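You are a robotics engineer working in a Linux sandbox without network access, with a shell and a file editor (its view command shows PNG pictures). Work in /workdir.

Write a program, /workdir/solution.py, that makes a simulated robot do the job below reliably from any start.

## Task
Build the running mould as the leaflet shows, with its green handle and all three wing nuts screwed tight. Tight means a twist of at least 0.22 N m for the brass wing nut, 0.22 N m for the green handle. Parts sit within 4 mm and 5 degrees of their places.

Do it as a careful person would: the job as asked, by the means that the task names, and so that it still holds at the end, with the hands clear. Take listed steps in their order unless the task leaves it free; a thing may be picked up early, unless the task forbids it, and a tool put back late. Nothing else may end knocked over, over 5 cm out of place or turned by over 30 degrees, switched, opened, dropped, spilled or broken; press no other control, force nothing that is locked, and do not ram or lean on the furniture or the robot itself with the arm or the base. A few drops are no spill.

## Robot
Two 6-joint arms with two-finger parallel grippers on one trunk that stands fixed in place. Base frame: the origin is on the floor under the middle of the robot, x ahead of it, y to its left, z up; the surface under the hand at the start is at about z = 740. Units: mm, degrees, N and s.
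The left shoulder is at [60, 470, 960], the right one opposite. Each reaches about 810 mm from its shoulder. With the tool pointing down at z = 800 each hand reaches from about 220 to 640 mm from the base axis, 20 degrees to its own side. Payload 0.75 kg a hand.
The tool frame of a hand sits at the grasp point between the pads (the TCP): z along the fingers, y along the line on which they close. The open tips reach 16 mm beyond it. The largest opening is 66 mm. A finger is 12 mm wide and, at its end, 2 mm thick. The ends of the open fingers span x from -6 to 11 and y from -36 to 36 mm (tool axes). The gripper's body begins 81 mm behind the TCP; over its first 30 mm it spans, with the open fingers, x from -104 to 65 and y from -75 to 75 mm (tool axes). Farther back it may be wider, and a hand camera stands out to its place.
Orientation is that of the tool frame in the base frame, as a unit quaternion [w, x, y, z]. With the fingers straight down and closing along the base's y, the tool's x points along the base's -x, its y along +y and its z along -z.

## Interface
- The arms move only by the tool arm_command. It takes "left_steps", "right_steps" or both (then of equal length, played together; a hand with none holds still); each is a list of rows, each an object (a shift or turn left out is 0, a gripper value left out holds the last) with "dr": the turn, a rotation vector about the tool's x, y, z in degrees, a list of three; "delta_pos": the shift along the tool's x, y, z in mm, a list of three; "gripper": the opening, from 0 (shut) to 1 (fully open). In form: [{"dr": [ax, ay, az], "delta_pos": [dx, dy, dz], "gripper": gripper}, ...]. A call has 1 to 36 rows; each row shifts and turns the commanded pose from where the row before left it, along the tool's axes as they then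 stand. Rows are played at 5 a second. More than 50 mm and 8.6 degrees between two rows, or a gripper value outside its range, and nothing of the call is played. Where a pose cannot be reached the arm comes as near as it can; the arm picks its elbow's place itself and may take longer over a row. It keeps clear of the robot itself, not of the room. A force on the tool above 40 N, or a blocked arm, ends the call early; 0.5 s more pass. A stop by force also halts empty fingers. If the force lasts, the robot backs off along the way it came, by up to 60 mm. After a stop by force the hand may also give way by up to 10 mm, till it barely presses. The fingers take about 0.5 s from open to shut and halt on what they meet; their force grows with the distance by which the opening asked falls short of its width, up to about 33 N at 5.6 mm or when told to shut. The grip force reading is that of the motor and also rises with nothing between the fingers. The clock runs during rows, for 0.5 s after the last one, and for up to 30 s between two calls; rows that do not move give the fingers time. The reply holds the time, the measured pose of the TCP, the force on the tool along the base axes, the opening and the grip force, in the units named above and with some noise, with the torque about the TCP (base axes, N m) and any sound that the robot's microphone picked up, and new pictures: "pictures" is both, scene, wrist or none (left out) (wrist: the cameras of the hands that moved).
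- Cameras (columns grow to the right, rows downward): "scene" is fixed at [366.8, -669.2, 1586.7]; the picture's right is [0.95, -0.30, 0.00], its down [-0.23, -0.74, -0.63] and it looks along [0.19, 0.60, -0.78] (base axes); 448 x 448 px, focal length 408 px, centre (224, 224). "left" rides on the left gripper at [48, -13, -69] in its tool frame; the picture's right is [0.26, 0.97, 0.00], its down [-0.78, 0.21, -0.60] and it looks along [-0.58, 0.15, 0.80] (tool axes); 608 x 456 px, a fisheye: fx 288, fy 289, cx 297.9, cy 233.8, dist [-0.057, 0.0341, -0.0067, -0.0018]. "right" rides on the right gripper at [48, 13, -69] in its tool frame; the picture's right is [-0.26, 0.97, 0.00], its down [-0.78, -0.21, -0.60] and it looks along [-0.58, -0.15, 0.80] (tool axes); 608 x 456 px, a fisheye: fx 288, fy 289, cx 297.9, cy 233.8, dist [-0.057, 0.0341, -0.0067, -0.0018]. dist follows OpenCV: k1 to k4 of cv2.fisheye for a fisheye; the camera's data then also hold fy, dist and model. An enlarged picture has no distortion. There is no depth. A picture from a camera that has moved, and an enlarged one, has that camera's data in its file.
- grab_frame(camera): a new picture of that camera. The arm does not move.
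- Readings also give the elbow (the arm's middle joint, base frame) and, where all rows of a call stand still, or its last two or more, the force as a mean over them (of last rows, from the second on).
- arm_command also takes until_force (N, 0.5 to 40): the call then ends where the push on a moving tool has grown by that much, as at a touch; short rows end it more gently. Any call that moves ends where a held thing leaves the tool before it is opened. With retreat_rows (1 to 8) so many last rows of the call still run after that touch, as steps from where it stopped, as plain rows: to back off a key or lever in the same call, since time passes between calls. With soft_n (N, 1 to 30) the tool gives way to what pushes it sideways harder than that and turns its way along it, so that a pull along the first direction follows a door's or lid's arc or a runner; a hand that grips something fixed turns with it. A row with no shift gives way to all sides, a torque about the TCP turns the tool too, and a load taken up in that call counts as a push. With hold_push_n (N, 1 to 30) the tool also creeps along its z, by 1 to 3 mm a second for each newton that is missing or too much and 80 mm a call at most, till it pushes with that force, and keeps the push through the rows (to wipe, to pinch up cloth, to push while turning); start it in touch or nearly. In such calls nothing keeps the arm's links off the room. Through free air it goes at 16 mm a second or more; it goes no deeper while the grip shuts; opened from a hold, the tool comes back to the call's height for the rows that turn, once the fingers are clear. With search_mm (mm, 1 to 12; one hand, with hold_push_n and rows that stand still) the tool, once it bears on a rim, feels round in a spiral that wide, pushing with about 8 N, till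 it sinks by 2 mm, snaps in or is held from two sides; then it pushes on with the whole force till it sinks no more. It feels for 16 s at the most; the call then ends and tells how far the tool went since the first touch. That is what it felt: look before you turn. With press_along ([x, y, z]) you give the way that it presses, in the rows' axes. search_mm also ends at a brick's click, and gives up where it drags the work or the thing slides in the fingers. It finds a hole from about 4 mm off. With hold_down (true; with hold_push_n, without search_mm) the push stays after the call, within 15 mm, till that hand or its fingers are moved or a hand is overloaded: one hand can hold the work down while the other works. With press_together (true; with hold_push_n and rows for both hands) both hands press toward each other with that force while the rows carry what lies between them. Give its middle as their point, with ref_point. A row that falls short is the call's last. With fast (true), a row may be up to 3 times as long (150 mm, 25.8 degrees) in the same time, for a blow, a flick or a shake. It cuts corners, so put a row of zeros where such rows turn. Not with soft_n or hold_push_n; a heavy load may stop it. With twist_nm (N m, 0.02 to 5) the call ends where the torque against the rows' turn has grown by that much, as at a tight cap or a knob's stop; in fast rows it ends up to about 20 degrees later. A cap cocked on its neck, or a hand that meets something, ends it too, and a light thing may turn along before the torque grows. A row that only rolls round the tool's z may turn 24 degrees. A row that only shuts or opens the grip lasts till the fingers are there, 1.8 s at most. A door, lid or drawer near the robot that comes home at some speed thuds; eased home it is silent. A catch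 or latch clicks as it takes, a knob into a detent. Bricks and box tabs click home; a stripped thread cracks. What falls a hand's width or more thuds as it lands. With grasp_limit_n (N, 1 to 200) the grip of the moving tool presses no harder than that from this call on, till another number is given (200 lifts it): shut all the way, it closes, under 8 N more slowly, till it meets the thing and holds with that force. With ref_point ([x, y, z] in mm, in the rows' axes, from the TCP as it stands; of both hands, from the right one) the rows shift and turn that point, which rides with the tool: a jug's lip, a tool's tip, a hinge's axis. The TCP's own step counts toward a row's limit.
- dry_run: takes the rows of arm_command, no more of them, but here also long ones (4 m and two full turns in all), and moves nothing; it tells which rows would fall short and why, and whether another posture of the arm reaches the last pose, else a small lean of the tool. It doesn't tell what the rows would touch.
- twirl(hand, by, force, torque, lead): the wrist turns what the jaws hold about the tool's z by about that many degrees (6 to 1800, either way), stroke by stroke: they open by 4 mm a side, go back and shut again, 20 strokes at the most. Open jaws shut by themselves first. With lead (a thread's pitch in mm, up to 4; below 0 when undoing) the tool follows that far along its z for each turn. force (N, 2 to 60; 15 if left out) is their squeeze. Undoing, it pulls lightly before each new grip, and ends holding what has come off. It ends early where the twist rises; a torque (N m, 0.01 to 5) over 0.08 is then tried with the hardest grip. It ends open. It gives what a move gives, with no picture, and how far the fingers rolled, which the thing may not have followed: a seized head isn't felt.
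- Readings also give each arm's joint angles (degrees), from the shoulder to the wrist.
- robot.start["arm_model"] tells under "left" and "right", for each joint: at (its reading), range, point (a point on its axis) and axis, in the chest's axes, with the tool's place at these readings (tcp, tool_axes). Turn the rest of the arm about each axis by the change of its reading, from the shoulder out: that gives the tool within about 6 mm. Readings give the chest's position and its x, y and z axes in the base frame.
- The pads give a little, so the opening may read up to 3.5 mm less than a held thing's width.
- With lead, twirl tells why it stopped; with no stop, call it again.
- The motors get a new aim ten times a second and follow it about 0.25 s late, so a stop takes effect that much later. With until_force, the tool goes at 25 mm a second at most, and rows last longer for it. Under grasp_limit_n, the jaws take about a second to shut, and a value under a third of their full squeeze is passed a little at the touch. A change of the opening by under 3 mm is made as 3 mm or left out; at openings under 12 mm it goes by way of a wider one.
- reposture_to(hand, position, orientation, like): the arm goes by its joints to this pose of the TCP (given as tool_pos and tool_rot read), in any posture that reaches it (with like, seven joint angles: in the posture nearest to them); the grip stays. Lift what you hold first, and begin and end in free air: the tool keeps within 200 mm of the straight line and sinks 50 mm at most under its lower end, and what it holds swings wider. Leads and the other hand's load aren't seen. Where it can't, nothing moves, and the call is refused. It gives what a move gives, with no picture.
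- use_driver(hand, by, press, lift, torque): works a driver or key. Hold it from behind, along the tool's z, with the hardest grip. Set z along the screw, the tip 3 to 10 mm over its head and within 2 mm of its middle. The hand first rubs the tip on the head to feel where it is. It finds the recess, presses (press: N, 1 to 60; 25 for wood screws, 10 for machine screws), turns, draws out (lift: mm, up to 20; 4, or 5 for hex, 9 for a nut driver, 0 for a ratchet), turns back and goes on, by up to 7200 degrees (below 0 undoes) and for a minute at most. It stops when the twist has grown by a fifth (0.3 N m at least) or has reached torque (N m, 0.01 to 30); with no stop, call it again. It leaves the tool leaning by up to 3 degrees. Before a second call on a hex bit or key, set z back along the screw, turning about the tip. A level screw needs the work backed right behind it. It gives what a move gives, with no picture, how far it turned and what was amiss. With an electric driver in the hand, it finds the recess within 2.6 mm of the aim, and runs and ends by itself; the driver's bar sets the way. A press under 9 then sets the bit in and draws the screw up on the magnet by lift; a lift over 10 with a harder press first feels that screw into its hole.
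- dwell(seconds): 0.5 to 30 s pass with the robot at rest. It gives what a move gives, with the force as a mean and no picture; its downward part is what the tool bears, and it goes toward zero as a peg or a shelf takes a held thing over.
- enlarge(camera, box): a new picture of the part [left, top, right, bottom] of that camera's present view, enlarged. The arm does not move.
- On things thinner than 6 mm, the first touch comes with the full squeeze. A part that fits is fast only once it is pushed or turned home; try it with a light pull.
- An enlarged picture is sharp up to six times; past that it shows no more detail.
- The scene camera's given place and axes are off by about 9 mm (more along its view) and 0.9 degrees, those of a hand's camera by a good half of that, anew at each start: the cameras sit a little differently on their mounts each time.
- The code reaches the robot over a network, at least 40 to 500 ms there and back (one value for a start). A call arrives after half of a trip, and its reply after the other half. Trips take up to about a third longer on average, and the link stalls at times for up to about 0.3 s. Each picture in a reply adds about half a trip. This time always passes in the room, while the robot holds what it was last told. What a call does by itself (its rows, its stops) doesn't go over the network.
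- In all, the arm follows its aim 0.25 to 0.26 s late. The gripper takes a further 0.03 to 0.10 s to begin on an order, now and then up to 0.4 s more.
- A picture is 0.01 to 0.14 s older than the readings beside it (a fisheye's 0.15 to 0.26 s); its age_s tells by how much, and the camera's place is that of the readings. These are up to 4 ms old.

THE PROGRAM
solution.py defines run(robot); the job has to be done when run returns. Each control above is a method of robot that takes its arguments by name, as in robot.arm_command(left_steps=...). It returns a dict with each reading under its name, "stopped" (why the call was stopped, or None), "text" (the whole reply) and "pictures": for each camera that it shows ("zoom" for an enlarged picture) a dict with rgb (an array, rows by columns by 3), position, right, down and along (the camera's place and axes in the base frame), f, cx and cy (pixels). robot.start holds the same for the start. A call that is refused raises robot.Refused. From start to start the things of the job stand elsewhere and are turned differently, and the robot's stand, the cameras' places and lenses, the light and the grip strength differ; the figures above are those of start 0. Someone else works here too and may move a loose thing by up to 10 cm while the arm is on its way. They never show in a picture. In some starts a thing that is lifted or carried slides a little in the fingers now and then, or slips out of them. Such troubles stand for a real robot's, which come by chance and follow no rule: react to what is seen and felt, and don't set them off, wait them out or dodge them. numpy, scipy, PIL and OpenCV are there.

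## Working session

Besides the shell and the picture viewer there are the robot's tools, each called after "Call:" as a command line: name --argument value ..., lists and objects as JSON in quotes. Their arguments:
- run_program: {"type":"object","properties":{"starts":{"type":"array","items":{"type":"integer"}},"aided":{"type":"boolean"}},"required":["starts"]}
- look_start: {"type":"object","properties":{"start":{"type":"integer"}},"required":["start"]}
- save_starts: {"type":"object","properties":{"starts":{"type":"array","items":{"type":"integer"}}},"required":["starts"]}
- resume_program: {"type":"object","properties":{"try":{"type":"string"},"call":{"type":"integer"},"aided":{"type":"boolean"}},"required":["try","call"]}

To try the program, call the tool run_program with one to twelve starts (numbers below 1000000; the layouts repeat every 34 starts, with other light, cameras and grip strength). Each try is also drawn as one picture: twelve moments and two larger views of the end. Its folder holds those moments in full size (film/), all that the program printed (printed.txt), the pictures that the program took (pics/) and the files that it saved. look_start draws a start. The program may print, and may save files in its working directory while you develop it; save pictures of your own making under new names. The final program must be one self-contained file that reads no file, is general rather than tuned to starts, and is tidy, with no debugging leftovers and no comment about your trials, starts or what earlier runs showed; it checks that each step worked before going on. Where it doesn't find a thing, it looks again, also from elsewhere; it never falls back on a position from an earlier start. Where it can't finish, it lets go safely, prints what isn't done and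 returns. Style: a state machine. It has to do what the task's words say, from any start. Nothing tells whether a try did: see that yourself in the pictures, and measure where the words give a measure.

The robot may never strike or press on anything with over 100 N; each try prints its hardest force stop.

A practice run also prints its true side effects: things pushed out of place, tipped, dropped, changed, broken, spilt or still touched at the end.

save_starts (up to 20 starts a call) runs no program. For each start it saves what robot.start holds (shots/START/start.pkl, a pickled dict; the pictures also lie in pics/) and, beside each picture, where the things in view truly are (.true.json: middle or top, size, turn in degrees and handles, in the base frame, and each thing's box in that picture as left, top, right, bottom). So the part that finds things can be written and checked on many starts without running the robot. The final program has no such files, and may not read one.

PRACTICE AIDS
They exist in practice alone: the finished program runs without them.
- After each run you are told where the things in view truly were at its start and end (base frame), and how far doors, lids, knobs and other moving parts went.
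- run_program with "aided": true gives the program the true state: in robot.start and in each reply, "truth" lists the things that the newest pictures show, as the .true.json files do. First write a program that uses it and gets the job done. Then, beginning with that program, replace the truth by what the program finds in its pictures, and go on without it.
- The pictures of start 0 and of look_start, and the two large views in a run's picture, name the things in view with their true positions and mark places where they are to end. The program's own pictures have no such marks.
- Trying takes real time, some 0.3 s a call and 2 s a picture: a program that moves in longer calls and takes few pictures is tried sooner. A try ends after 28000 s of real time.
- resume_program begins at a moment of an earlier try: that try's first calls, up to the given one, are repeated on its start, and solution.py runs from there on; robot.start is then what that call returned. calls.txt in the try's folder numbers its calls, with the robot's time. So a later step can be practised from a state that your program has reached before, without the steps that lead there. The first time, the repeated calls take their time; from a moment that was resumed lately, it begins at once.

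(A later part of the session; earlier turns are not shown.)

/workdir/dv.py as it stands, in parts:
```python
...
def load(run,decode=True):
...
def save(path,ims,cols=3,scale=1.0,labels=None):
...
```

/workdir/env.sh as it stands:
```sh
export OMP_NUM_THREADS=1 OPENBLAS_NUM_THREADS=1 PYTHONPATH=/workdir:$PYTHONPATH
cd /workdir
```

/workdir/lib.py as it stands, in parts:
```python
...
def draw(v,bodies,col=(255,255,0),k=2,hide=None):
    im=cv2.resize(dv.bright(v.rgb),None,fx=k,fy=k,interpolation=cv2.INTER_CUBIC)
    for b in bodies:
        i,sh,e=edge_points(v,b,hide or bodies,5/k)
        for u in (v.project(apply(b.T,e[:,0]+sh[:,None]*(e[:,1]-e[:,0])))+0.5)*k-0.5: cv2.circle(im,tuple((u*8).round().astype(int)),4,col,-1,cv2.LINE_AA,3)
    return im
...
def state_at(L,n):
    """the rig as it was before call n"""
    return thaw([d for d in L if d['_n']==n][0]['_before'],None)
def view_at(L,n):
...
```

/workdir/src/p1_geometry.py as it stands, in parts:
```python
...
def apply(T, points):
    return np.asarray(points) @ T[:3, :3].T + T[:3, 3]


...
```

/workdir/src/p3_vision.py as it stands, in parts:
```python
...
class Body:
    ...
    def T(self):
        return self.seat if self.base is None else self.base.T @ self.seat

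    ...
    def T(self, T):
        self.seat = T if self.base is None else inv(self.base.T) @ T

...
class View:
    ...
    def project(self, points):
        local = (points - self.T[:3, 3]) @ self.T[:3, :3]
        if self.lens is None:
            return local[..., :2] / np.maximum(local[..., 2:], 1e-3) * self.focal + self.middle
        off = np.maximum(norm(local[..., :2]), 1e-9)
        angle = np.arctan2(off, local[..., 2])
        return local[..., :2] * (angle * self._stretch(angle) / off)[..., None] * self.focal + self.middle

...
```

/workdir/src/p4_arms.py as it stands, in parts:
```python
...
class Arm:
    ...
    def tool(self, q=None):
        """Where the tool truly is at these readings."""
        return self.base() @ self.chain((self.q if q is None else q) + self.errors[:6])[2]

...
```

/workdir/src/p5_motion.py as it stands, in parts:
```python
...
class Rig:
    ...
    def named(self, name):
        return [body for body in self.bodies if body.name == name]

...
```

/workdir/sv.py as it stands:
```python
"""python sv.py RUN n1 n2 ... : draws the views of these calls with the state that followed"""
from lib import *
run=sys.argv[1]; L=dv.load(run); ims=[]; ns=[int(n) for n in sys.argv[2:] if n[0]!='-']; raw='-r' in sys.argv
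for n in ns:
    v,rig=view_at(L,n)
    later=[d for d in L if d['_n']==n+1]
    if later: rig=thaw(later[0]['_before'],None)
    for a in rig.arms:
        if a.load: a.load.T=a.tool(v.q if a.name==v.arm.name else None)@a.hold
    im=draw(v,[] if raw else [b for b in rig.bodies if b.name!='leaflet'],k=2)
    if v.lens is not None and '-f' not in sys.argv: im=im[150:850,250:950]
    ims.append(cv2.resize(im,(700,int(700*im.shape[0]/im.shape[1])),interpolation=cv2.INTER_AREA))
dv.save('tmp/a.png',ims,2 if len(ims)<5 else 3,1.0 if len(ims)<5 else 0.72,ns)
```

```bash
. /workdir/env.sh; cd /workdir; sed -n '/== HANDLE/,$p' runs/038_start3/trace.txt | head -70; cat runs/038_start3/printed.txt | tail; cat dv.py | head -60
```

```text
[349] == HANDLE
[349] handle rS(445,-346|t39) rD(420,-280|t38) rD(420,-280|t0) rG(347,-84|t0)
[353] confirm handle 0.66 [-5.34  1.69  0.79 -1.42  0.49 -3.98]
[356] confirm handle 0.79 [-0.54  0.81  0.31  1.95 -0.97  1.39]
[362] inspect handle 0.81 [-1.11  0.78  0.06 -0.17 -0.26  0.28] 34.30 [0. 0. 0.]
[362] handle rD(420,-280|t38) rD(420,-280|t0) rG(347,-84|t0)
[365] inspect handle 0.89 [ 0.23  0.14 -0.6  -0.01 -0.2   0.  ] 34.30 [0. 0. 0.]
[371] confirm handle 0.81 [-1.3  -0.81  1.38 -0.09 -0.08  0.54]
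[371] handle rS(419,-281|t0) rG(347,-84|t0)
[375] confirm handle 0.70 [-1.57 -1.01  0.58 -1.58  0.71  0.19]
[378] confirm handle 0.68 [ 0.3   0.34  0.1   1.34 -0.82  0.16]
[384] inspect handle 0.65 [ 0.28  0.77 -0.37  0.19 -1.07  0.04] 34.10 [0. 0. 0.]
[384] handle rG(347,-84|t1)
[387] inspect handle 0.75 [ 0.06 -0.06  0.03  0.19  0.13 -0.07] 34.10 [0. 0. 0.]
[387] track 0.74 495 [ 0.47 -0.51 -0.09  0.  ] stock yaw -0.37
[393] inspect handle 0.78 [ 0.01  0.16  0.08 -0.34  0.18 -0.04] 34.10 [0. 0. 0.]
[393] track 0.75 499 [-0.13  0.36 -0.13  0.05] stock yaw -0.37
[396] feed [0.8 1.1 2.2] tip 127.0
[399] feed [ 1.1 -0.4  1.9] tip 127.0
[402] feed [-0.9 -1.5  1.2] tip 125.6
[406] inspect handle 0.80 [-0.51 -0.32 -0.3   0.62 -1.19  0.06] 34.10 [0. 0. 0.]
[406] track 0.78 633 [ 0.46 -0.63 -0.07 -0.45] stock yaw 0.23
[406] thread 1.17 -0.54 157.96 34.10
[410] inspect handle 0.78 [-0.19 -0.03  0.11  0.21 -0.44  0.03] 34.10 [0. 0. 0.]
[410] track 0.73 467 [-1.06 -0.37 -0.21  0.8 ] stock yaw 0.23
[413] inspect handle 0.78 [-0.04  0.01  0.04 -0.07  0.02  0.07] 34.10 [0. 0. 0.]
[413] track 0.76 454 [ 0.24  0.16 -0.11  0.01] stock yaw 0.23
[416] feed [-0.1 -0.4  2.8] tip 124.3
[419] feed [-0.2 -0.6  1.3] tip 123.5
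[422] feed [-0.5  0.   0.3] tip 123.4
[425] feed [-0.  -0.8  0.3] tip 123.1
[429] inspect handle 0.81 [-0.44 -0.08 -0.37  0.13 -0.95 -0.04] 34.10 [0. 0. 0.]
[429] track 0.81 658 [ 1.09  0.64  0.04 -0.12] stock yaw -0.60
[429] thread 0.32 -0.33 156.44 34.10
[433] inspect handle 0.79 [-0.07  0.04  0.14  0.02 -0.14 -0.06] 34.10 [0. 0. 0.]
[433] track 0.76 432 [ 1.29 -0.98 -0.11  1.46] stock yaw -1.62
[436] inspect handle 0.79 [-0.   -0.14 -0.    0.32  0.01 -0.1 ] 34.10 [0. 0. 0.]
[436] track 0.74 434 [ 0.04  0.1  -0.06 -0.03] stock yaw -1.66
[439] feed [-1.4 -1.9  1.8] tip 122.7
[442] feed [-1.  -1.4  0.5] tip 122.8
[445] feed [-1.1 -1.8  0.4] tip 122.8
[448] feed [-1.1 -2.1  0.3] tip 122.9
[452] inspect handle 0.81 [ 0.1  -0.08 -0.07  0.08  0.21 -0.13] 33.80 [0. 0. 0.]
[452] track 0.81 660 [-0.29 -0.38 -0.04 -1.33] stock yaw 0.12
[452] thread 0.29 -0.46 156.52 33.80
[456] inspect handle 0.79 [-0.04  0.05  0.32  0.01  0.02 -0.  ] 33.80 [0. 0. 0.]
[456] track 0.55 425 [-0.04 -0.99  0.02  0.26] stock yaw 0.61
[462] inspect handle 0.82 [-0.02 -0.02  0.02  0.06 -0.01 -0.03] 33.80 [0. 0. 0.]
[462] track 0.56 423 [-0.32 -0.15 -0.02  0.12] stock yaw 0.66
[465] feed [-0.3  1.   2.4] tip 123.2
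[468] feed [ 0.9 -1.1  0.6] tip 123.4
[471] feed [ 1.1 -0.8  0.6] tip 123.3
[474] feed [ 1.2 -0.8  0.6] tip 123.4
[478] inspect handle 0.82 [-0.05  0.13 -0.09 -0.06 -0.06 -0.03] 33.80 [0. 0. 0.]
[478] track 0.82 635 [ 0.02 -1.01  0.   -0.7 ] stock yaw 1.45
[478] thread 0.62 -0.39 157.50 33.80
[482] inspect handle 0.81 [ 0.1  -0.14  0.29  0.27  0.27  0.09] 33.80 [0. 0. 0.]
[482] track 0.54 423 [ 0.67 -2.39 -0.09  1.35] stock yaw 1.45
[488] inspect handle 0.82 [ 0.16  0.08 -0.03 -0.04  0.28 -0.1 ] 33.80 [0. 0. 0.]
[488] track 0.73 439 [-3.06 -1.61  0.32  2.1 ] stock yaw 1.45
[491] feed [-1.4 -0.4  0.5] tip 123.7
[494] feed [-1.2 -0.6  0.4] tip 123.6
[497] feed [-1.2 -0.6  0.4] tip 123.7
[501] inspect handle 0.83 [ 0.06 -0.06 -0.13  0.14  0.05 -0.1 ] 33.80 [0. 0. 0.]
[501] track 0.63 599 [ 1.18  0.4  -0.01  0.17] stock yaw 0.48
[501] thread 0.41 -0.46 158.23 33.80
[505] inspect handle 0.84 [-0.09  0.05  0.32 -0.04 -0.01 -0.11] 33.80 [0. 0. 0.]
[505] track 0.74 435 [-0.07 -0.77 -0.1   1.58] stock yaw 0.48
[511] inspect handle 0.82 [ 0.26  0.08 -0.05 -0.04  0.39 -0.02] 33.80 [0. 0. 0.]
[511] track 0.72 435 [-4.57 -3.94  0.05  0.17] stock yaw 0.48
HANDLE: the thread of the handle does not take
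RECOVER: the right arm was stopped: stopped in row 22 (right hand): the force on the tool passed its limit at 42 N (the readings are from after the stop); the commanded pose is now the measured one
RECOVER: the right arm was stopped: stopped in row 4 (right hand): the force on the tool passed its limit at 43 N (the readings are from after the stop); the commanded pose is now the measured one
Not done: handle, low brace, high brace, low nut, high nut, stock nut
GIVE_UP: the right arm was stopped: stopped in row 4 (right hand): the force on the tool passed its limit at 44 N (the readings are from after the stop); the commanded pose is now the measured one
import sys,pickle,glob,cv2,numpy as np
sys.path.insert(0,'/workdir/src')
np.set_printoptions(precision=2,suppress=True,linewidth=170)
def load(run,decode=True):
    out=[]
    with open(f'/workdir/runs/{run}/log.pkl','rb') as f:
        while True:
            try: n,name,kw,d=pickle.load(f)
            except EOFError: break
            if decode:
                for p in d.get('pictures',{}).values(): p['rgb']=cv2.imdecode(p['rgb'],1)
            d['_name']=name; d['_kw']=kw; d['_n']=n; out.append(d)
    return out
def save(path,ims,cols=3,scale=1.0,labels=None):
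    ims=[cv2.resize(i,None,fx=scale,fy=scale,interpolation=cv2.INTER_AREA if scale<1 else cv2.INTER_CUBIC) for i in ims]
    ims=[i if i.ndim==3 else np.dstack([i]*3) for i in ims]
    h=max(i.shape[0] for i in ims); w=max(i.shape[1] for i in ims); rows=-(-len(ims)//cols)
    M=np.zeros((h*rows,w*min(cols,len(ims)),3),np.uint8)
    for k,i in enumerate(ims):
        y,x=k//cols*h,k%cols*w; M[y:y+i.shape[0],x:x+i.shape[1]]=i
        if labels: cv2.putText(M,str(labels[k]),(x+3,y+14),0,0.45,(255,255,0),1)
    cv2.imwrite(path,M[...,::-1])
def bright(im,g=0.7): return (255*(im/255.)**g).astype(np.uint8)
from kin0 import *
def pin(p,P):
    c=(P-p['position'])@np.array([p['right'],p['down'],p['along']]).T
    return np.stack([p['f']*c[...,0]/c[...,2]+p['cx'],p['f']*c[...,1]/c[...,2]+p['cy']],-1)
def rect(p,T,o,a,b,ra,rb,s=5,proj=None,step=10):
    A,B=np.meshgrid(np.arange(ra[0],ra[1],1/s),np.arange(rb[1],rb[0],-1/s))
    P=np.array(o)+A[...,None]*np.array(a)+B[...,None]*np.array(b); P=P@T[:3,:3].T+T[:3,3]
    u=(proj or pin)(p,P).astype(np.float32)-0.5
    im=bright(cv2.remap(p['rgb'],u[...,0],u[...,1],cv2.INTER_CUBIC)); ov=im.copy()
    for x in range(int(np.ceil(ra[0]/step))*step,int(ra[1]),step):
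        X=int((x-ra[0])*s); cv2.line(ov,(X,0),(X,9999),(255,255,255),1); cv2.putText(im,str(x),(X-8,10),0,0.35,(255,255,0))
    for y in range(int(np.ceil(rb[0]/step))*step,int(rb[1]),step):
        Y=int((rb[1]-y)*s); cv2.line(ov,(0,Y),(9999,Y),(255,255,255),1); cv2.putText(im,str(y),(0,Y+4),0,0.35,(255,255,0))
    return cv2.addWeighted(im,0.8,ov,0.2,0)
def pnp(p,obj,img):
    K=np.array([[p['f'],0,p['cx']],[0,p['f'],p['cy']],[0,0,1]])
    ok,r,t=cv2.solvePnP(np.array(obj,float),np.array(img,float),K,None,flags=cv2.SOLVEPNP_SQPNP)
    return campose(p)@pose(cv2.Rodrigues(r)[0],t.ravel())
def back(p,u,z):
    d=np.array([p['right'],p['down'],p['along']]).T@[(u[0]-p['cx'])/p['f'],(u[1]-p['cy'])/p['f'],1]
    return p['position']+d*(z-p['position'][2])/d[2]
```

View /workdir/start0/pics/000_scene.png

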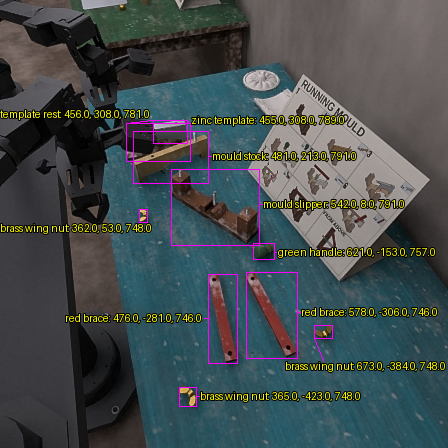

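```bash
. /workdir/env.sh; cd /workdir; cat > tmp/h1.py <<'E'
from lib import *
for run,a,b in (('038_start3',384,560),('038_start17',404,560),('038_start8',436,560)):
    L=dv.load(run,False); print(run)
    for d in L:
        if a<=d['_n']<=b and d.get('truth'):
            t={x['name']:x for x in d['truth']}
            h,s=t.get('green handle'),t.get('mould slipper')
            if h and s: print(d['_n'],np.round(h['centre'],1),h.get('turn'),h.get('size'),np.round(s['centre'],1),s.get('turn'), d.get('right_force'))
    if run=='038_start3': print([x for x in L[387]['truth']])
E
PYTHONPATH=/workdir timeout 200 python tmp/h1.py | head -120; ls runs/038_start3; tail -30 runs/038_start3/calls.txt
```

```text
calls.txt
film
film.png
log.pkl
pics
printed.txt
solution.py
trace.txt
713 1247.7 s arm_command
714 1249.2 s arm_command
715 1250.6 s arm_command
716 1252.1 s arm_command
717 1252.9 s arm_command
718 1253.0 s grab_frame
719 1254.7 s arm_command
720 1255.5 s arm_command
721 1255.7 s grab_frame
722 1257.9 s arm_command
723 1258.7 s arm_command
724 1258.9 s grab_frame
725 1266.9 s arm_command
726 1270.5 s arm_command
727 1271.4 s arm_command
728 1271.5 s grab_frame
729 1279.5 s arm_command
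730 1283.2 s arm_command
731 1284.0 s arm_command
732 1284.2 s grab_frame
733 1287.2 s arm_command
734 1295.6 s arm_command
735 1300.5 s arm_command
736 1301.8 s reposture_to
737 1303.1 s arm_command
738 1304.3 s reposture_to
739 1305.7 s arm_command
740 1306.6 s reposture_to
741 1311.7 s arm_command
742 1312.8 s dwellTraceback (most recent call last):
  File "/workdir/tmp/h1.py", line 1, in <module>
    from lib import *
  File "/workdir/lib.py", line 3, in <module>
    import dv
  File "/workdir/dv.py", line 1, in <module>
    import sys,pickle,glob,cv2,numpy as np
ModuleNotFoundError: No module named 'cv2'
```

```bash
. /workdir/env.sh; cd /workdir; cat env.sh; cp tmp/h1.py t_h1.py; timeout 200 python t_h1.py | head -130
```

```text
export OMP_NUM_THREADS=1 OPENBLAS_NUM_THREADS=1 PYTHONPATH=/workdir:$PYTHONPATH
cd /workdir
038_start3
384 [ 415. -284.  807.] None [36.0, 36.0, 44.0] [340. -84. 791.] None None
385 [345. -87. 862.] None [36.0, 36.0, 44.0] [340. -84. 791.] None [-1.6, -1.0, -1.2]
386 [345. -87. 862.] None [36.0, 36.0, 44.0] [340. -84. 791.] None [-0.8, -2.4, -1.1]
387 [345. -87. 862.] None [36.0, 36.0, 44.0] [340. -84. 791.] None None
388 [347. -85. 844.] None [36.0, 36.0, 44.0] [340. -84. 791.] None [2.9, 4.3, -0.4]
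389 [345. -87. 843.] None [36.0, 36.0, 44.0] [340. -84. 791.] None [-2.3, -2.3, -1.1]
390 [348. -85. 844.] None [36.0, 36.0, 44.0] [340. -84. 791.] None [3.9, 3.2, -1.5]
391 [347. -86. 844.] None [36.0, 36.0, 44.0] [340. -84. 791.] None [0.6, 1.5, -0.2]
392 [347. -86. 844.] None [36.0, 36.0, 44.0] [340. -84. 791.] None [0.8, 1.2, -0.4]
393 [347. -86. 844.] None [36.0, 36.0, 44.0] [340. -84. 791.] None None
394 [345. -86. 841.] None [36.0, 36.0, 44.0] [340. -84. 791.] None [0.5, 0.2, 0.3]
395 [345. -85. 841.] None [36.0, 36.0, 44.0] [340. -84. 791.] None [0.4, 1.0, -0.5]
396 [345. -85. 841.] None [36.0, 36.0, 44.0] [340. -84. 791.] None None
397 [346. -85. 840.] None [36.0, 36.0, 44.0] [340. -84. 791.] None [-0.9, -1.7, -0.7]
398 [346. -84. 840.] None [36.0, 36.0, 44.0] [340. -84. 791.] None [1.6, 1.6, 0.2]
399 [346. -84. 840.] None [36.0, 36.0, 44.0] [340. -84. 791.] None None
400 [346. -84. 840.] None [36.0, 36.0, 44.0] [340. -84. 791.] None [0.3, 1.6, 2.1]
401 [347. -85. 840.] None [36.0, 36.0, 44.0] [339. -83. 791.] None [1.3, 0.5, 0.2]
402 [347. -85. 840.] None [36.0, 36.0, 44.0] [339. -83. 791.] None None
403 [347. -84. 838.] None [36.0, 36.0, 44.0] [339. -83. 791.] None [6.4, 7.9, -1.8]
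404 [347. -85. 838.] None [36.0, 36.0, 44.0] [339. -84. 791.] None [6.5, 7.1, -2.0]
405 [346. -85. 838.] None [36.0, 36.0, 44.0] [339. -84. 791.] None [6.2, 5.9, -1.7]
406 [346. -85. 838.] None [36.0, 36.0, 44.0] [339. -84. 791.] None None
407 [348. -85. 839.] None [36.0, 36.0, 44.0] [340. -84. 791.] None [4.9, 5.8, -1.4]
408 [346. -86. 839.] None [36.0, 36.0, 44.0] [338. -84. 791.] None [3.6, 5.3, -1.7]
409 [346. -86. 839.] None [36.0, 36.0, 44.0] [338. -84. 791.] None [3.0, 4.9, -1.9]
410 [346. -86. 839.] None [36.0, 36.0, 44.0] [338. -84. 791.] None None
411 [345. -85. 843.] None [36.0, 36.0, 44.0] [338. -84. 791.] None [3.1, 3.1, -1.1]
412 [345. -85. 843.] None [36.0, 36.0, 44.0] [338. -84. 791.] None [1.8, 2.9, 0.0]
413 [345. -85. 843.] None [36.0, 36.0, 44.0] [338. -84. 791.] None None
414 [346. -85. 841.] None [36.0, 36.0, 44.0] [338. -84. 791.] None [2.0, 3.0, -0.8]
415 [346. -85. 841.] None [36.0, 36.0, 44.0] [338. -84. 791.] None [2.1, 2.8, -0.8]
416 [346. -85. 841.] None [36.0, 36.0, 44.0] [338. -84. 791.] None None
417 [346. -85. 840.] None [36.0, 36.0, 44.0] [338. -84. 791.] None [-0.2, 0.1, -1.0]
418 [346. -85. 840.] None [36.0, 36.0, 44.0] [338. -84. 791.] None [-0.2, 2.2, -0.7]
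419 [346. -85. 840.] None [36.0, 36.0, 44.0] [338. -84. 791.] None None
420 [346. -85. 839.] None [36.0, 36.0, 44.0] [338. -84. 791.] None [-1.4, 0.1, 0.0]
421 [345. -86. 839.] None [36.0, 36.0, 44.0] [338. -84. 791.] None [-1.6, -2.5, -1.5]
422 [345. -86. 839.] None [36.0, 36.0, 44.0] [338. -84. 791.] None None
423 [346. -85. 839.] None [36.0, 36.0, 44.0] [338. -84. 791.] None [3.0, 3.1, 4.8]
424 [346. -85. 839.] None [36.0, 36.0, 44.0] [338. -84. 791.] None [1.9, 1.6, 4.6]
425 [346. -85. 839.] None [36.0, 36.0, 44.0] [338. -84. 791.] None None
426 [346. -84. 838.] None [36.0, 36.0, 44.0] [338. -83. 791.] None [4.9, 6.2, 0.7]
427 [346. -84. 838.] None [36.0, 36.0, 44.0] [338. -83. 791.] None [4.4, 5.4, 0.5]
428 [346. -84. 838.] None [36.0, 36.0, 44.0] [338. -83. 791.] None [4.1, 5.9, -1.8]
429 [346. -84. 838.] None [36.0, 36.0, 44.0] [338. -83. 791.] None None
430 [349. -85. 839.] None [36.0, 36.0, 44.0] [341. -84. 791.] None [5.1, 5.3, -1.4]
431 [348. -85. 839.] None [36.0, 36.0, 44.0] [340. -84. 791.] None [3.2, 5.3, -1.5]
432 [348. -85. 839.] None [36.0, 36.0, 44.0] [340. -84. 791.] None [3.3, 4.9, -1.8]
433 [348. -85. 839.] None [36.0, 36.0, 44.0] [340. -84. 791.] None None
434 [346. -85. 843.] None [36.0, 36.0, 44.0] [340. -84. 791.] None [1.0, 2.7, -1.7]
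435 [346. -85. 843.] None [36.0, 36.0, 44.0] [340. -84. 791.] None [-0.4, 2.4, -0.8]
436 [346. -85. 843.] None [36.0, 36.0, 44.0] [340. -84. 791.] None None
437 [345. -86. 840.] None [36.0, 36.0, 44.0] [340. -84. 791.] None [-2.7, -2.0, -1.0]
438 [347. -84. 840.] None [36.0, 36.0, 44.0] [339. -83. 791.] None [1.9, 2.9, -0.7]
439 [347. -84. 840.] None [36.0, 36.0, 44.0] [339. -83. 791.] None None
440 [346. -84. 839.] None [36.0, 36.0, 44.0] [339. -83. 791.] None [1.3, 0.7, 0.5]
441 [346. -84. 839.] None [36.0, 36.0, 44.0] [339. -83. 791.] None [1.0, 0.8, -0.7]
442 [346. -84. 839.] None [36.0, 36.0, 44.0] [339. -83. 791.] None None
443 [346. -84. 839.] None [36.0, 36.0, 44.0] [339. -83. 791.] None [0.7, -0.3, 2.2]
444 [346. -84. 839.] None [36.0, 36.0, 44.0] [339. -83. 791.] None [0.1, 0.2, 0.7]
445 [346. -84. 839.] None [36.0, 36.0, 44.0] [339. -83. 791.] None None
446 [347. -84. 839.] None [36.0, 36.0, 44.0] [339. -83. 791.] None [0.5, 0.5, 2.4]
447 [347. -84. 839.] None [36.0, 36.0, 44.0] [339. -83. 791.] None [1.0, 0.9, 1.0]
448 [347. -84. 839.] None [36.0, 36.0, 44.0] [339. -83. 791.] None None
449 [347. -84. 838.] None [36.0, 36.0, 44.0] [339. -82. 791.] None [5.4, 7.0, 0.0]
450 [346. -85. 838.] None [36.0, 36.0, 44.0] [338. -83. 791.] None [3.2, 3.1, -2.1]
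451 [346. -85. 838.] None [36.0, 36.0, 44.0] [338. -84. 791.] None [3.8, 3.1, -3.3]
452 [346. -85. 838.] None [36.0, 36.0, 44.0] [338. -84. 791.] None None
453 [347. -86. 839.] None [36.0, 36.0, 44.0] [339. -85. 791.] None [3.5, 3.8, -1.8]
454 [346. -86. 839.] None [36.0, 36.0, 44.0] [338. -85. 791.] None [4.5, 5.8, -1.5]
455 [346. -86. 839.] None [36.0, 36.0, 44.0] [338. -85. 791.] None [4.4, 5.9, -1.4]
456 [346. -86. 839.] None [36.0, 36.0, 44.0] [338. -85. 791.] None None
457 [345. -88. 845.] None [36.0, 36.0, 44.0] [338. -85. 791.] None [-0.6, -1.6, 0.3]
458 [345. -88. 843.] None [36.0, 36.0, 44.0] [338. -85. 791.] None [-0.2, -0.1, -1.2]
459 [346. -86. 844.] None [36.0, 36.0, 44.0] [338. -85. 791.] None [3.2, 3.7, -0.7]
460 [346. -87. 844.] None [36.0, 36.0, 44.0] [338. -85. 791.] None [0.9, 2.6, -0.7]
461 [346. -87. 844.] None [36.0, 36.0, 44.0] [338. -85. 791.] None [1.8, 2.9, -0.1]
462 [346. -87. 844.] None [36.0, 36.0, 44.0] [338. -85. 791.] None None
463 [344. -88. 841.] None [36.0, 36.0, 44.0] [338. -85. 791.] None [-0.1, -1.0, -0.9]
464 [344. -88. 841.] None [36.0, 36.0, 44.0] [338. -85. 791.] None [-0.2, 0.1, -1.6]
465 [344. -88. 841.] None [36.0, 36.0, 44.0] [338. -85. 791.] None None
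466 [344. -88. 839.] None [36.0, 36.0, 44.0] [336. -87. 791.] None [0.1, 0.2, -0.3]
467 [345. -88. 839.] None [36.0, 36.0, 44.0] [336. -86. 791.] None [1.0, 2.4, 2.3]
468 [345. -88. 839.] None [36.0, 36.0, 44.0] [337. -86. 791.] None None
469 [344. -88. 839.] None [36.0, 36.0, 44.0] [336. -87. 791.] None [-0.4, 0.6, -0.1]
470 [344. -88. 839.] None [36.0, 36.0, 44.0] [336. -87. 791.] None [0.1, 0.0, -1.3]
471 [344. -88. 839.] None [36.0, 36.0, 44.0] [336. -87. 791.] None None
472 [344. -88. 839.] None [36.0, 36.0, 44.0] [336. -87. 791.] None [-1.7, -0.2, 1.9]
473 [344. -88. 839.] None [36.0, 36.0, 44.0] [336. -87. 791.] None [0.2, 0.4, 0.0]
474 [344. -88. 839.] None [36.0, 36.0, 44.0] [336. -87. 791.] None None
475 [345. -88. 838.] None [36.0, 36.0, 44.0] [338. -87. 791.] None [4.4, 6.3, 0.1]
476 [345. -89. 838.] None [36.0, 36.0, 44.0] [337. -87. 791.] None [2.3, 0.7, -2.0]
477 [345. -89. 838.] None [36.0, 36.0, 44.0] [337. -88. 791.] None [2.7, 3.0, -1.4]
478 [345. -89. 838.] None [36.0, 36.0, 44.0] [337. -88. 791.] None None
479 [347. -91. 839.] None [36.0, 36.0, 44.0] [339. -90. 791.] None [4.9, 5.8, -2.4]
480 [345. -91. 839.] None [36.0, 36.0, 44.0] [337. -90. 791.] None [3.0, 3.9, -5.0]
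481 [345. -91. 839.] None [36.0, 36.0, 44.0] [337. -90. 791.] None [2.8, 3.8, -4.0]
482 [345. -91. 839.] None [36.0, 36.0, 44.0] [337. -90. 791.] None None
483 [344. -94. 840.] None [36.0, 36.0, 44.0] [336. -94. 792.] None [-1.1, -2.0, -5.3]
484 [344. -93. 841.] None [36.0, 36.0, 44.0] [336. -92. 793.] None [-0.2, -0.3, -4.0]
485 [344. -94. 841.] None [36.0, 36.0, 44.0] [336. -93. 793.] None [-1.1, -1.5, -4.0]
486 [344. -93. 841.] None [36.0, 36.0, 44.0] [336. -92. 793.] None [-2.3, -2.3, -5.8]
487 [344. -93. 841.] None [36.0, 36.0, 44.0] [336. -92. 793.] None [-2.6, -3.4, -6.2]
488 [344. -93. 841.] None [36.0, 36.0, 44.0] [336. -92. 793.] None None
489 [343. -93. 839.] None [36.0, 36.0, 44.0] [335. -92. 791.] None [1.8, 1.2, 0.0]
490 [343. -93. 839.] None [36.0, 36.0, 44.0] [335. -92. 791.] None [1.4, -0.8, 0.2]
491 [343. -93. 839.] None [36.0, 36.0, 44.0] [335. -92. 791.] None None
492 [343. -93. 839.] None [36.0, 36.0, 44.0] [335. -92. 791.] None [-1.9, -2.2, 3.1]
493 [343. -93. 839.] None [36.0, 36.0, 44.0] [335. -92. 791.] None [0.5, -1.0, 1.6]
494 [343. -93. 839.] None [36.0, 36.0, 44.0] [335. -92. 791.] None None
495 [343. -92. 839.] None [36.0, 36.0, 44.0] [335. -91. 791.] None [-0.9, -2.5, 1.5]
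496 [343. -92. 839.] None [36.0, 36.0, 44.0] [335. -91. 791.] None [-0.1, -2.5, 0.3]
497 [343. -92. 839.] None [36.0, 36.0, 44.0] [335. -91. 791.] None None
498 [344. -92. 838.] None [36.0, 36.0, 44.0] [336. -91. 791.] None [4.1, 4.3, 1.0]
499 [344. -92. 838.] None [36.0, 36.0, 44.0] [336. -91. 791.] None [4.6, 4.5, 0.0]
500 [344. -92. 838.] None [36.0, 36.0, 44.0] [336. -91. 791.] None [4.8, 5.0, -1.5]
501 [344. -92. 838.] None [36.0, 36.0, 44.0] [336. -91. 791.] None None
502 [346. -92. 839.] None [36.0, 36.0, 44.0] [338. -91. 791.] None [4.1, 4.7, -1.4]
503 [345. -92. 839.] None [36.0, 36.0, 44.0] [337. -92. 791.] None [2.1, 4.1, -4.7]
504 [345. -92. 839.] None [36.0, 36.0, 44.0] [337. -92. 791.] None [2.4, 4.8, -4.1]
505 [345. -92. 839.] None [36.0, 36.0, 44.0] [337. -92. 791.] None None
506 [343. -94. 839.] None [36.0, 36.0, 44.0] [335. -94. 791.] None [3.4, 2.9, -4.1]
507 [343. -95. 839.] None [36.0, 36.0, 44.0] [335. -94. 791.] None [2.9, 3.9, -3.2]
508 [342. -95. 839.] None [36.0, 36.0, 44.0] [334. -94. 791.] None [3.1, 4.1, -4.0]
509 [341. -96. 840.] None [36.0, 36.0, 44.0] [333. -96. 793.] None [-1.8, -3.1, -4.0]
510 [341. -96. 840.] None [36.0, 36.0, 44.0] [333. -96. 793.] None [-2.1, -2.2, -4.5]
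511 [341. -96. 840.] None [36.0, 36.0, 44.0] [333. -96. 793.] None None
512 [340. -96. 839.] None [36.0, 36.0, 44.0] [332. -96. 791.] None [3.5, 3.6, 0.7]Traceback (most recent call last):
  File "/workdir/t_h1.py", line 8, in <module>
    if h and s: print(d['_n'],np.round(h['centre'],1),h.get('turn'),h.get('size'),np.round(s['centre'],1),s.get('turn'), d.get('right_force'))
                ~~~~~^^^^^^^^^^^^^^^^^^^^^^^^^^^^^^^^^^^^^^^^^^^^^^^^^^^^^^^^^^^^^^^^^^^^^^^^^^^^^^^^^^^^^^^^^^^^^^^^^^^^^^^^^^^^^^^^^^^^^^^^^
BrokenPipeError: [Errno 32] Broken pipe
```

```bash
. /workdir/env.sh; cd /workdir; cat > t_h1.py <<'E'
from lib import *
for run in ('038_start3','038_start17','038_start8'):
    L=dv.load(run,False); print(run)
    k=0
    for d in L:
        if d['_name']=='grab_frame' and d['_n']>340 and d.get('truth') and d['_n']<450:
            t={x['name']:x for x in d['truth']}
            h=t.get('green handle')
            if not h: continue
            rig=state_at(L,d['_n']+1); b=rig.named('handle')[0]
            for a in rig.arms:
                if a.load: a.load.T=a.tool()@a.hold
            print(d['_n'],h['centre'],apply(b.T,[0,0,22]),b.T[:3,2])
    print(h)
E
timeout 200 python t_h1.py | head -130; python sv.py 038_start3 375 378 393 406
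```

```text
038_start3
342 [429.0, -364.0, 756.0] [ 435.54 -365.64  756.75] [-0.43 -0.87  0.23]
345 [429.0, -364.0, 756.0] [ 435.54 -365.64  756.75] [-0.43 -0.87  0.23]
349 [429.0, -364.0, 756.0] [ 435.54 -365.64  756.75] [-0.43 -0.87  0.23]
353 [429.0, -364.0, 756.0] [ 428.94 -363.11  758.09] [-0.49 -0.83  0.25]
356 [429.0, -364.0, 756.0] [ 428.76 -362.73  757.6 ] [-0.47 -0.85  0.22]
362 [430.0, -363.0, 802.0] [ 429.25 -361.21  802.64] [-0.47 -0.85  0.21]
365 [418.0, -284.0, 805.0] [ 419.86 -280.85  807.34] [-0.  0.  1.]
371 [417.0, -283.0, 762.0] [ 418.66 -280.77  763.38] [-0.  0.  1.]
375 [417.0, -283.0, 762.0] [ 417.36 -281.17  763.95] [0.01 0.03 1.  ]
378 [417.0, -283.0, 762.0] [ 417.35 -281.35  764.06] [-0.    0.01  1.  ]
384 [415.0, -284.0, 807.0] [ 415.05 -282.39  809.3 ] [-0.01 -0.01  1.  ]
387 [345.0, -87.0, 862.0] [345.93 -85.66 864.47] [ 0. -0.  1.]
393 [347.0, -86.0, 844.0] [347.22 -83.86 846.07] [-0.  0.  1.]
396 [345.0, -85.0, 841.0] [345.66 -83.92 843.08] [0. 0. 1.]
399 [346.0, -84.0, 840.0] [346.88 -82.94 842.83] [ 0. -0.  1.]
402 [347.0, -85.0, 840.0] [347.93 -82.84 842.06] [0.03 0.01 1.  ]
406 [346.0, -85.0, 838.0] [346.79 -82.73 840.36] [0.01 0.01 1.  ]
410 [346.0, -86.0, 839.0] [346.33 -84.04 841.89] [0.01 0.   1.  ]
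413 [345.0, -85.0, 843.0] [346.08 -83.8  845.99] [-0. -0.  1.]
416 [346.0, -85.0, 841.0] [346.17 -83.61 843.71] [-0. -0.  1.]
419 [346.0, -85.0, 840.0] [346.4 -83.4 842.2] [0.02 0.02 1.  ]
422 [345.0, -86.0, 839.0] [345.72 -84.07 841.21] [0.01 0.01 1.  ]
425 [346.0, -85.0, 839.0] [346.28 -83.24 841.22] [ 0.01 -0.    1.  ]
429 [346.0, -84.0, 838.0] [346.48 -82.18 840.57] [-0.    0.01  1.  ]
433 [348.0, -85.0, 839.0] [348.   -83.76 841.55] [0.   0.01 1.  ]
436 [346.0, -85.0, 843.0] [346.21 -83.35 845.36] [ 0. -0.  1.]
439 [347.0, -84.0, 840.0] [346.97 -82.6  842.7 ] [-0. -0.  1.]
442 [346.0, -84.0, 839.0] [346.23 -82.63 841.41] [-0.  0.  1.]
445 [346.0, -84.0, 839.0] [346.31 -82.76 841.27] [-0.  0.  1.]
448 [347.0, -84.0, 839.0] [346.72 -82.56 841.19] [-0.01 -0.01  1.  ]
{'name': 'green handle', 'centre': [347.0, -84.0, 839.0], 'size': [36.0, 36.0, 44.0], 'yaw': 130.0, 'tilt': 0, 'foot_top_z': [817.0, 861.0]}
038_start17
341 [582.0, -483.0, 762.0] [ 580.   -481.55  761.67] [-0.   -0.01  1.  ]
344 [582.0, -483.0, 762.0] [ 580.   -481.55  761.67] [-0.   -0.01  1.  ]
347 [582.0, -483.0, 762.0] [ 580.   -481.55  761.67] [-0.   -0.01  1.  ]
350 [582.0, -483.0, 762.0] [ 580.   -481.55  761.67] [-0.   -0.01  1.  ]
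353 [582.0, -483.0, 762.0] [ 580.   -481.55  761.67] [-0.   -0.01  1.  ]
357 [582.0, -483.0, 762.0] [ 580.   -481.55  761.67] [-0.   -0.01  1.  ]
361 [582.0, -483.0, 762.0] [ 580.41 -481.5   761.54] [-0.02  0.    1.  ]
365 [582.0, -483.0, 762.0] [ 580.5  -481.56  761.81] [-0.01  0.01  1.  ]
373 [581.0, -483.0, 810.0] [ 579.08 -481.24  811.81] [-0.01  0.02  1.  ]
377 [261.0, -81.0, 805.0] [261.49 -80.48 807.15] [-0. -0.  1.]
386 [261.0, -80.0, 762.0] [259.92 -79.94 763.12] [-0.01  0.03  1.  ]
392 [261.0, -80.0, 762.0] [259.91 -79.22 762.98] [ 0.02 -0.    1.  ]
396 [261.0, -80.0, 762.0] [261.13 -78.81 763.98] [0.01 0.   1.  ]
404 [260.0, -81.0, 807.0] [260.46 -80.11 808.98] [0.02 0.01 1.  ]
408 [343.0, 86.0, 864.0] [342.58  85.72 865.84] [-0.  0.  1.]
413 [343.0, 86.0, 845.0] [342.06  86.06 846.49] [-0. -0.  1.]
416 [342.0, 86.0, 842.0] [341.88  85.78 843.83] [-0. -0.  1.]
419 [342.0, 86.0, 840.0] [341.44  85.96 841.36] [0.   0.01 1.  ]
422 [342.0, 87.0, 839.0] [341.29  86.41 840.76] [-0.  0.  1.]
425 [342.0, 87.0, 839.0] [341.51  85.99 840.51] [ 0.   -0.01  1.  ]
429 [342.0, 87.0, 838.0] [341.94  86.48 839.87] [0.01 0.01 1.  ]
433 [340.0, 86.0, 839.0] [339.35  85.81 841.03] [ 0.01 -0.01  1.  ]
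436 [340.0, 87.0, 843.0] [338.85  86.34 845.05] [-0.    0.01  1.  ]
439 [340.0, 87.0, 840.0] [339.14  86.93 842.3 ] [-0.01  0.02  1.  ]
442 [339.0, 88.0, 840.0] [338.86  87.08 841.99] [-0.    0.01  1.  ]
445 [340.0, 87.0, 839.0] [339.28  86.29 840.72] [-0.  0.  1.]
448 [340.0, 87.0, 839.0] [339.39  86.05 840.8 ] [ 0.01 -0.01  1.  ]
{'name': 'green handle', 'centre': [340.0, 87.0, 839.0], 'size': [36.0, 36.0, 44.0], 'yaw': 89.0, 'tilt': 0, 'foot_top_z': [817.0, 861.0]}
038_start8
343 [381.0, -471.0, 756.0] [ 382.56 -474.98  756.79] [ 0.89 -0.39  0.23]
348 [381.0, -471.0, 756.0] [ 382.56 -474.98  756.79] [ 0.89 -0.39  0.23]
351 [381.0, -471.0, 756.0] [ 382.56 -474.98  756.79] [ 0.89 -0.39  0.23]
354 [381.0, -471.0, 756.0] [ 382.56 -474.98  756.79] [ 0.89 -0.39  0.23]
357 [381.0, -471.0, 756.0] [ 382.56 -474.98  756.79] [ 0.89 -0.39  0.23]
360 [381.0, -471.0, 756.0] [ 382.56 -474.98  756.79] [ 0.89 -0.39  0.23]
363 [381.0, -471.0, 756.0] [ 382.56 -474.98  756.79] [ 0.89 -0.39  0.23]
366 [381.0, -471.0, 756.0] [ 382.56 -474.98  756.79] [ 0.89 -0.39  0.23]
369 [381.0, -471.0, 756.0] [ 382.56 -474.98  756.79] [ 0.89 -0.39  0.23]
372 [381.0, -471.0, 756.0] [ 382.56 -474.98  756.79] [ 0.89 -0.39  0.23]
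375 [381.0, -471.0, 756.0] [ 382.56 -474.98  756.79] [ 0.89 -0.39  0.23]
378 [381.0, -471.0, 756.0] [ 382.56 -474.98  756.79] [ 0.89 -0.39  0.23]
381 [381.0, -471.0, 756.0] [ 382.56 -474.98  756.79] [ 0.89 -0.39  0.23]
384 [381.0, -471.0, 756.0] [ 382.56 -474.98  756.79] [ 0.89 -0.39  0.23]
387 [381.0, -471.0, 756.0] [ 382.56 -474.98  756.79] [ 0.89 -0.39  0.23]
390 [381.0, -471.0, 756.0] [ 382.56 -474.98  756.79] [ 0.89 -0.39  0.23]
393 [381.0, -471.0, 756.0] [ 382.56 -474.98  756.79] [ 0.89 -0.39  0.23]
397 [381.0, -471.0, 756.0] [ 382.56 -474.98  756.79] [ 0.89 -0.39  0.23]
402 [381.0, -471.0, 756.0] [ 382.57 -474.94  757.36] [ 0.89 -0.39  0.22]
406 [381.0, -471.0, 756.0] [ 382.94 -474.77  757.4 ] [ 0.89 -0.4   0.22]
414 [382.0, -470.0, 803.0] [ 383.77 -474.41  803.12] [ 0.88 -0.41  0.23]
418 [257.0, -75.0, 807.0] [259.53 -79.95 808.17] [ 0.01 -0.01  1.  ]
424 [258.0, -74.0, 762.0] [260.75 -79.22 763.63] [-0.01  0.04  1.  ]
429 [258.0, -74.0, 762.0] [261.84 -77.45 764.26] [-0.01  0.02  1.  ]
433 [258.0, -74.0, 762.0] [261.97 -77.29 764.06] [0. 0. 1.]
439 [257.0, -75.0, 808.0] [261.93 -77.71 809.27] [0.01 0.01 1.  ]
443 [384.0, 44.0, 863.0] [388.67  38.65 865.  ] [-0.01 -0.    1.  ]
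447 [387.0, 47.0, 844.0] [391.16  41.32 845.77] [-0.    0.01  1.  ]
{'name': 'green handle', 'centre': [387.0, 47.0, 844.0], 'size': [36.0, 36.0, 44.0], 'yaw': -167.0, 'tilt': 1, 'foot_top_z': [822.0, 866.0]}
```

View /workdir/tmp/a.png

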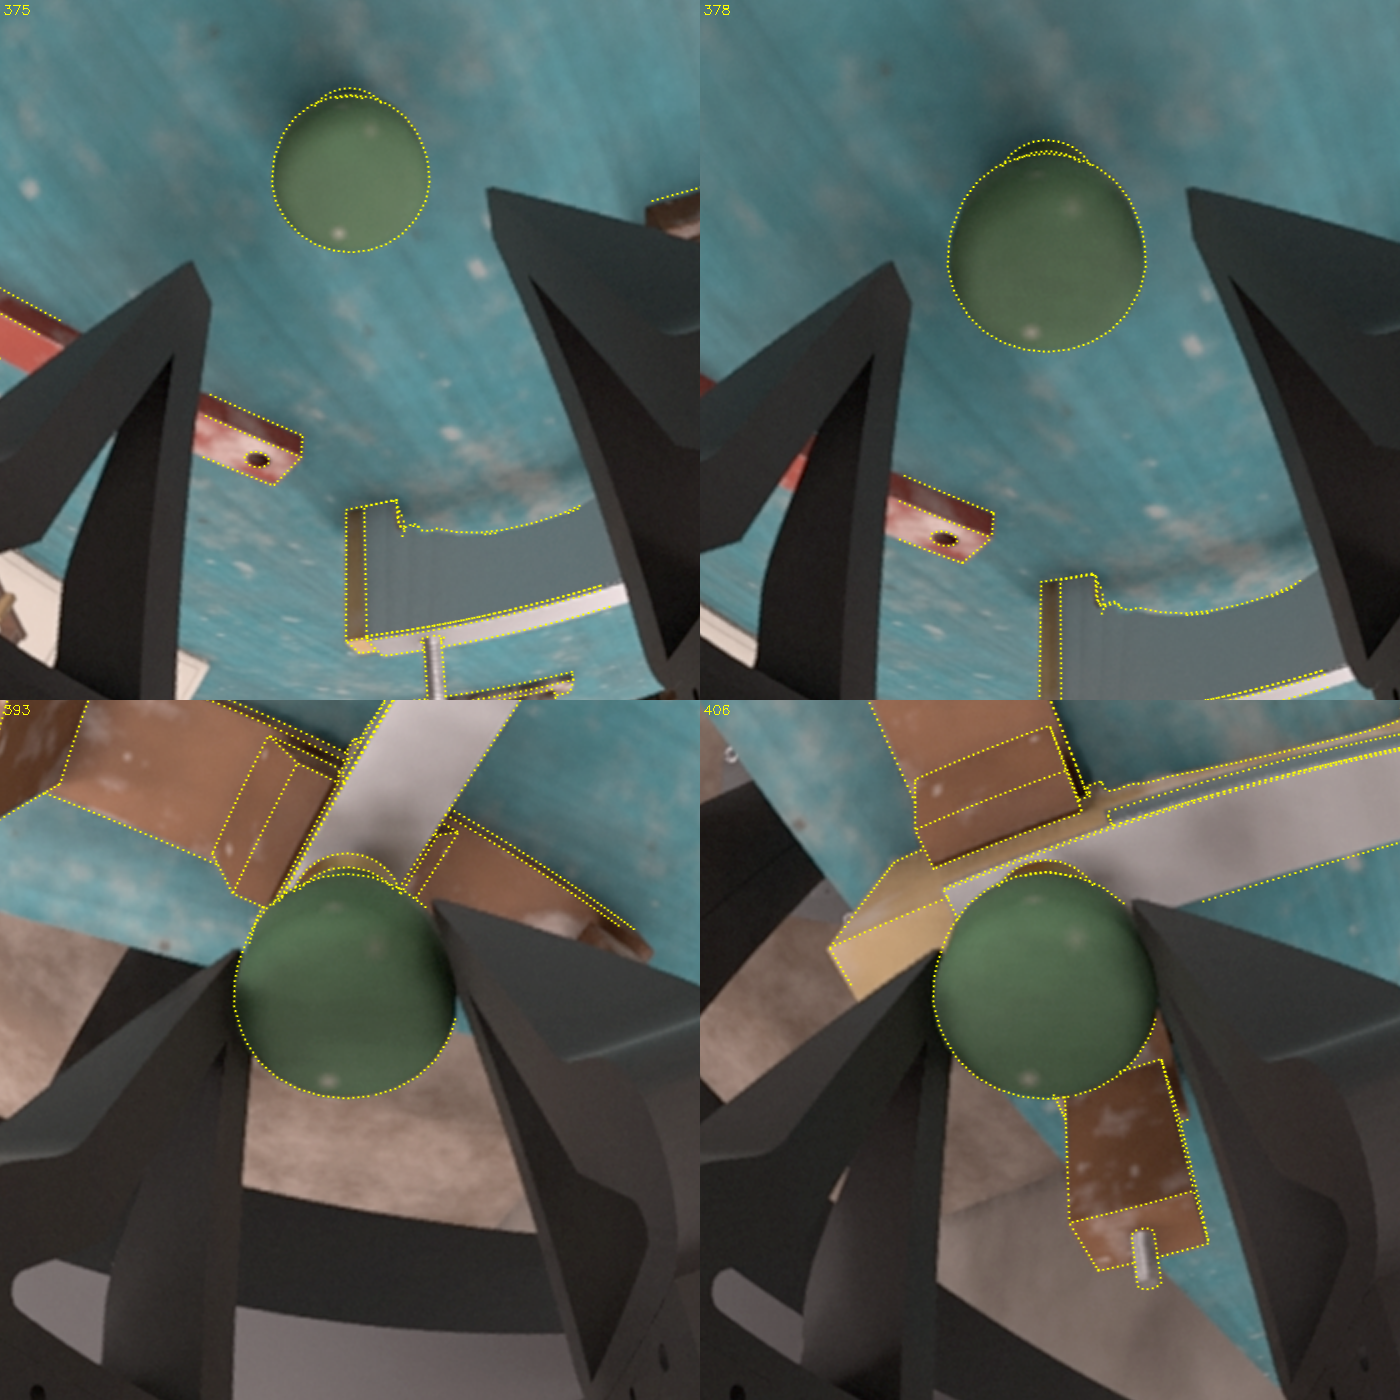

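```bash
. /workdir/env.sh; cd /workdir; cat > t_h2.py <<'E'
from lib import *
ims=[]
for run,n in (('038_start3',356),('038_start3',362),('038_start8',406),('038_start8',418),('038_start3',371),('038_start8',424)):
    L=dv.load(run,False)
    d=[d for d in L if d['_n']==n][0]
    for p in d['pictures'].values(): p['rgb']=cv2.imdecode(p['rgb'],1)
    v,rig=view_at(L,n); rig=state_at(L,n+1)
    for a in rig.arms:
        if a.load: a.load.T=a.tool(v.q)@a.hold
    b=rig.named('handle')[0]
    im=draw(v,[b],k=4); c=(v.project(b.centre)*4).astype(int)
    im=cv2.copyMakeBorder(im,350,350,350,350,0)
    ims.append(im[c[1]:c[1]+700,c[0]:c[0]+700])
dv.save('tmp/a.png',ims,3,0.8)
E
timeout 300 python t_h2.py
```

```text
(no output)
```

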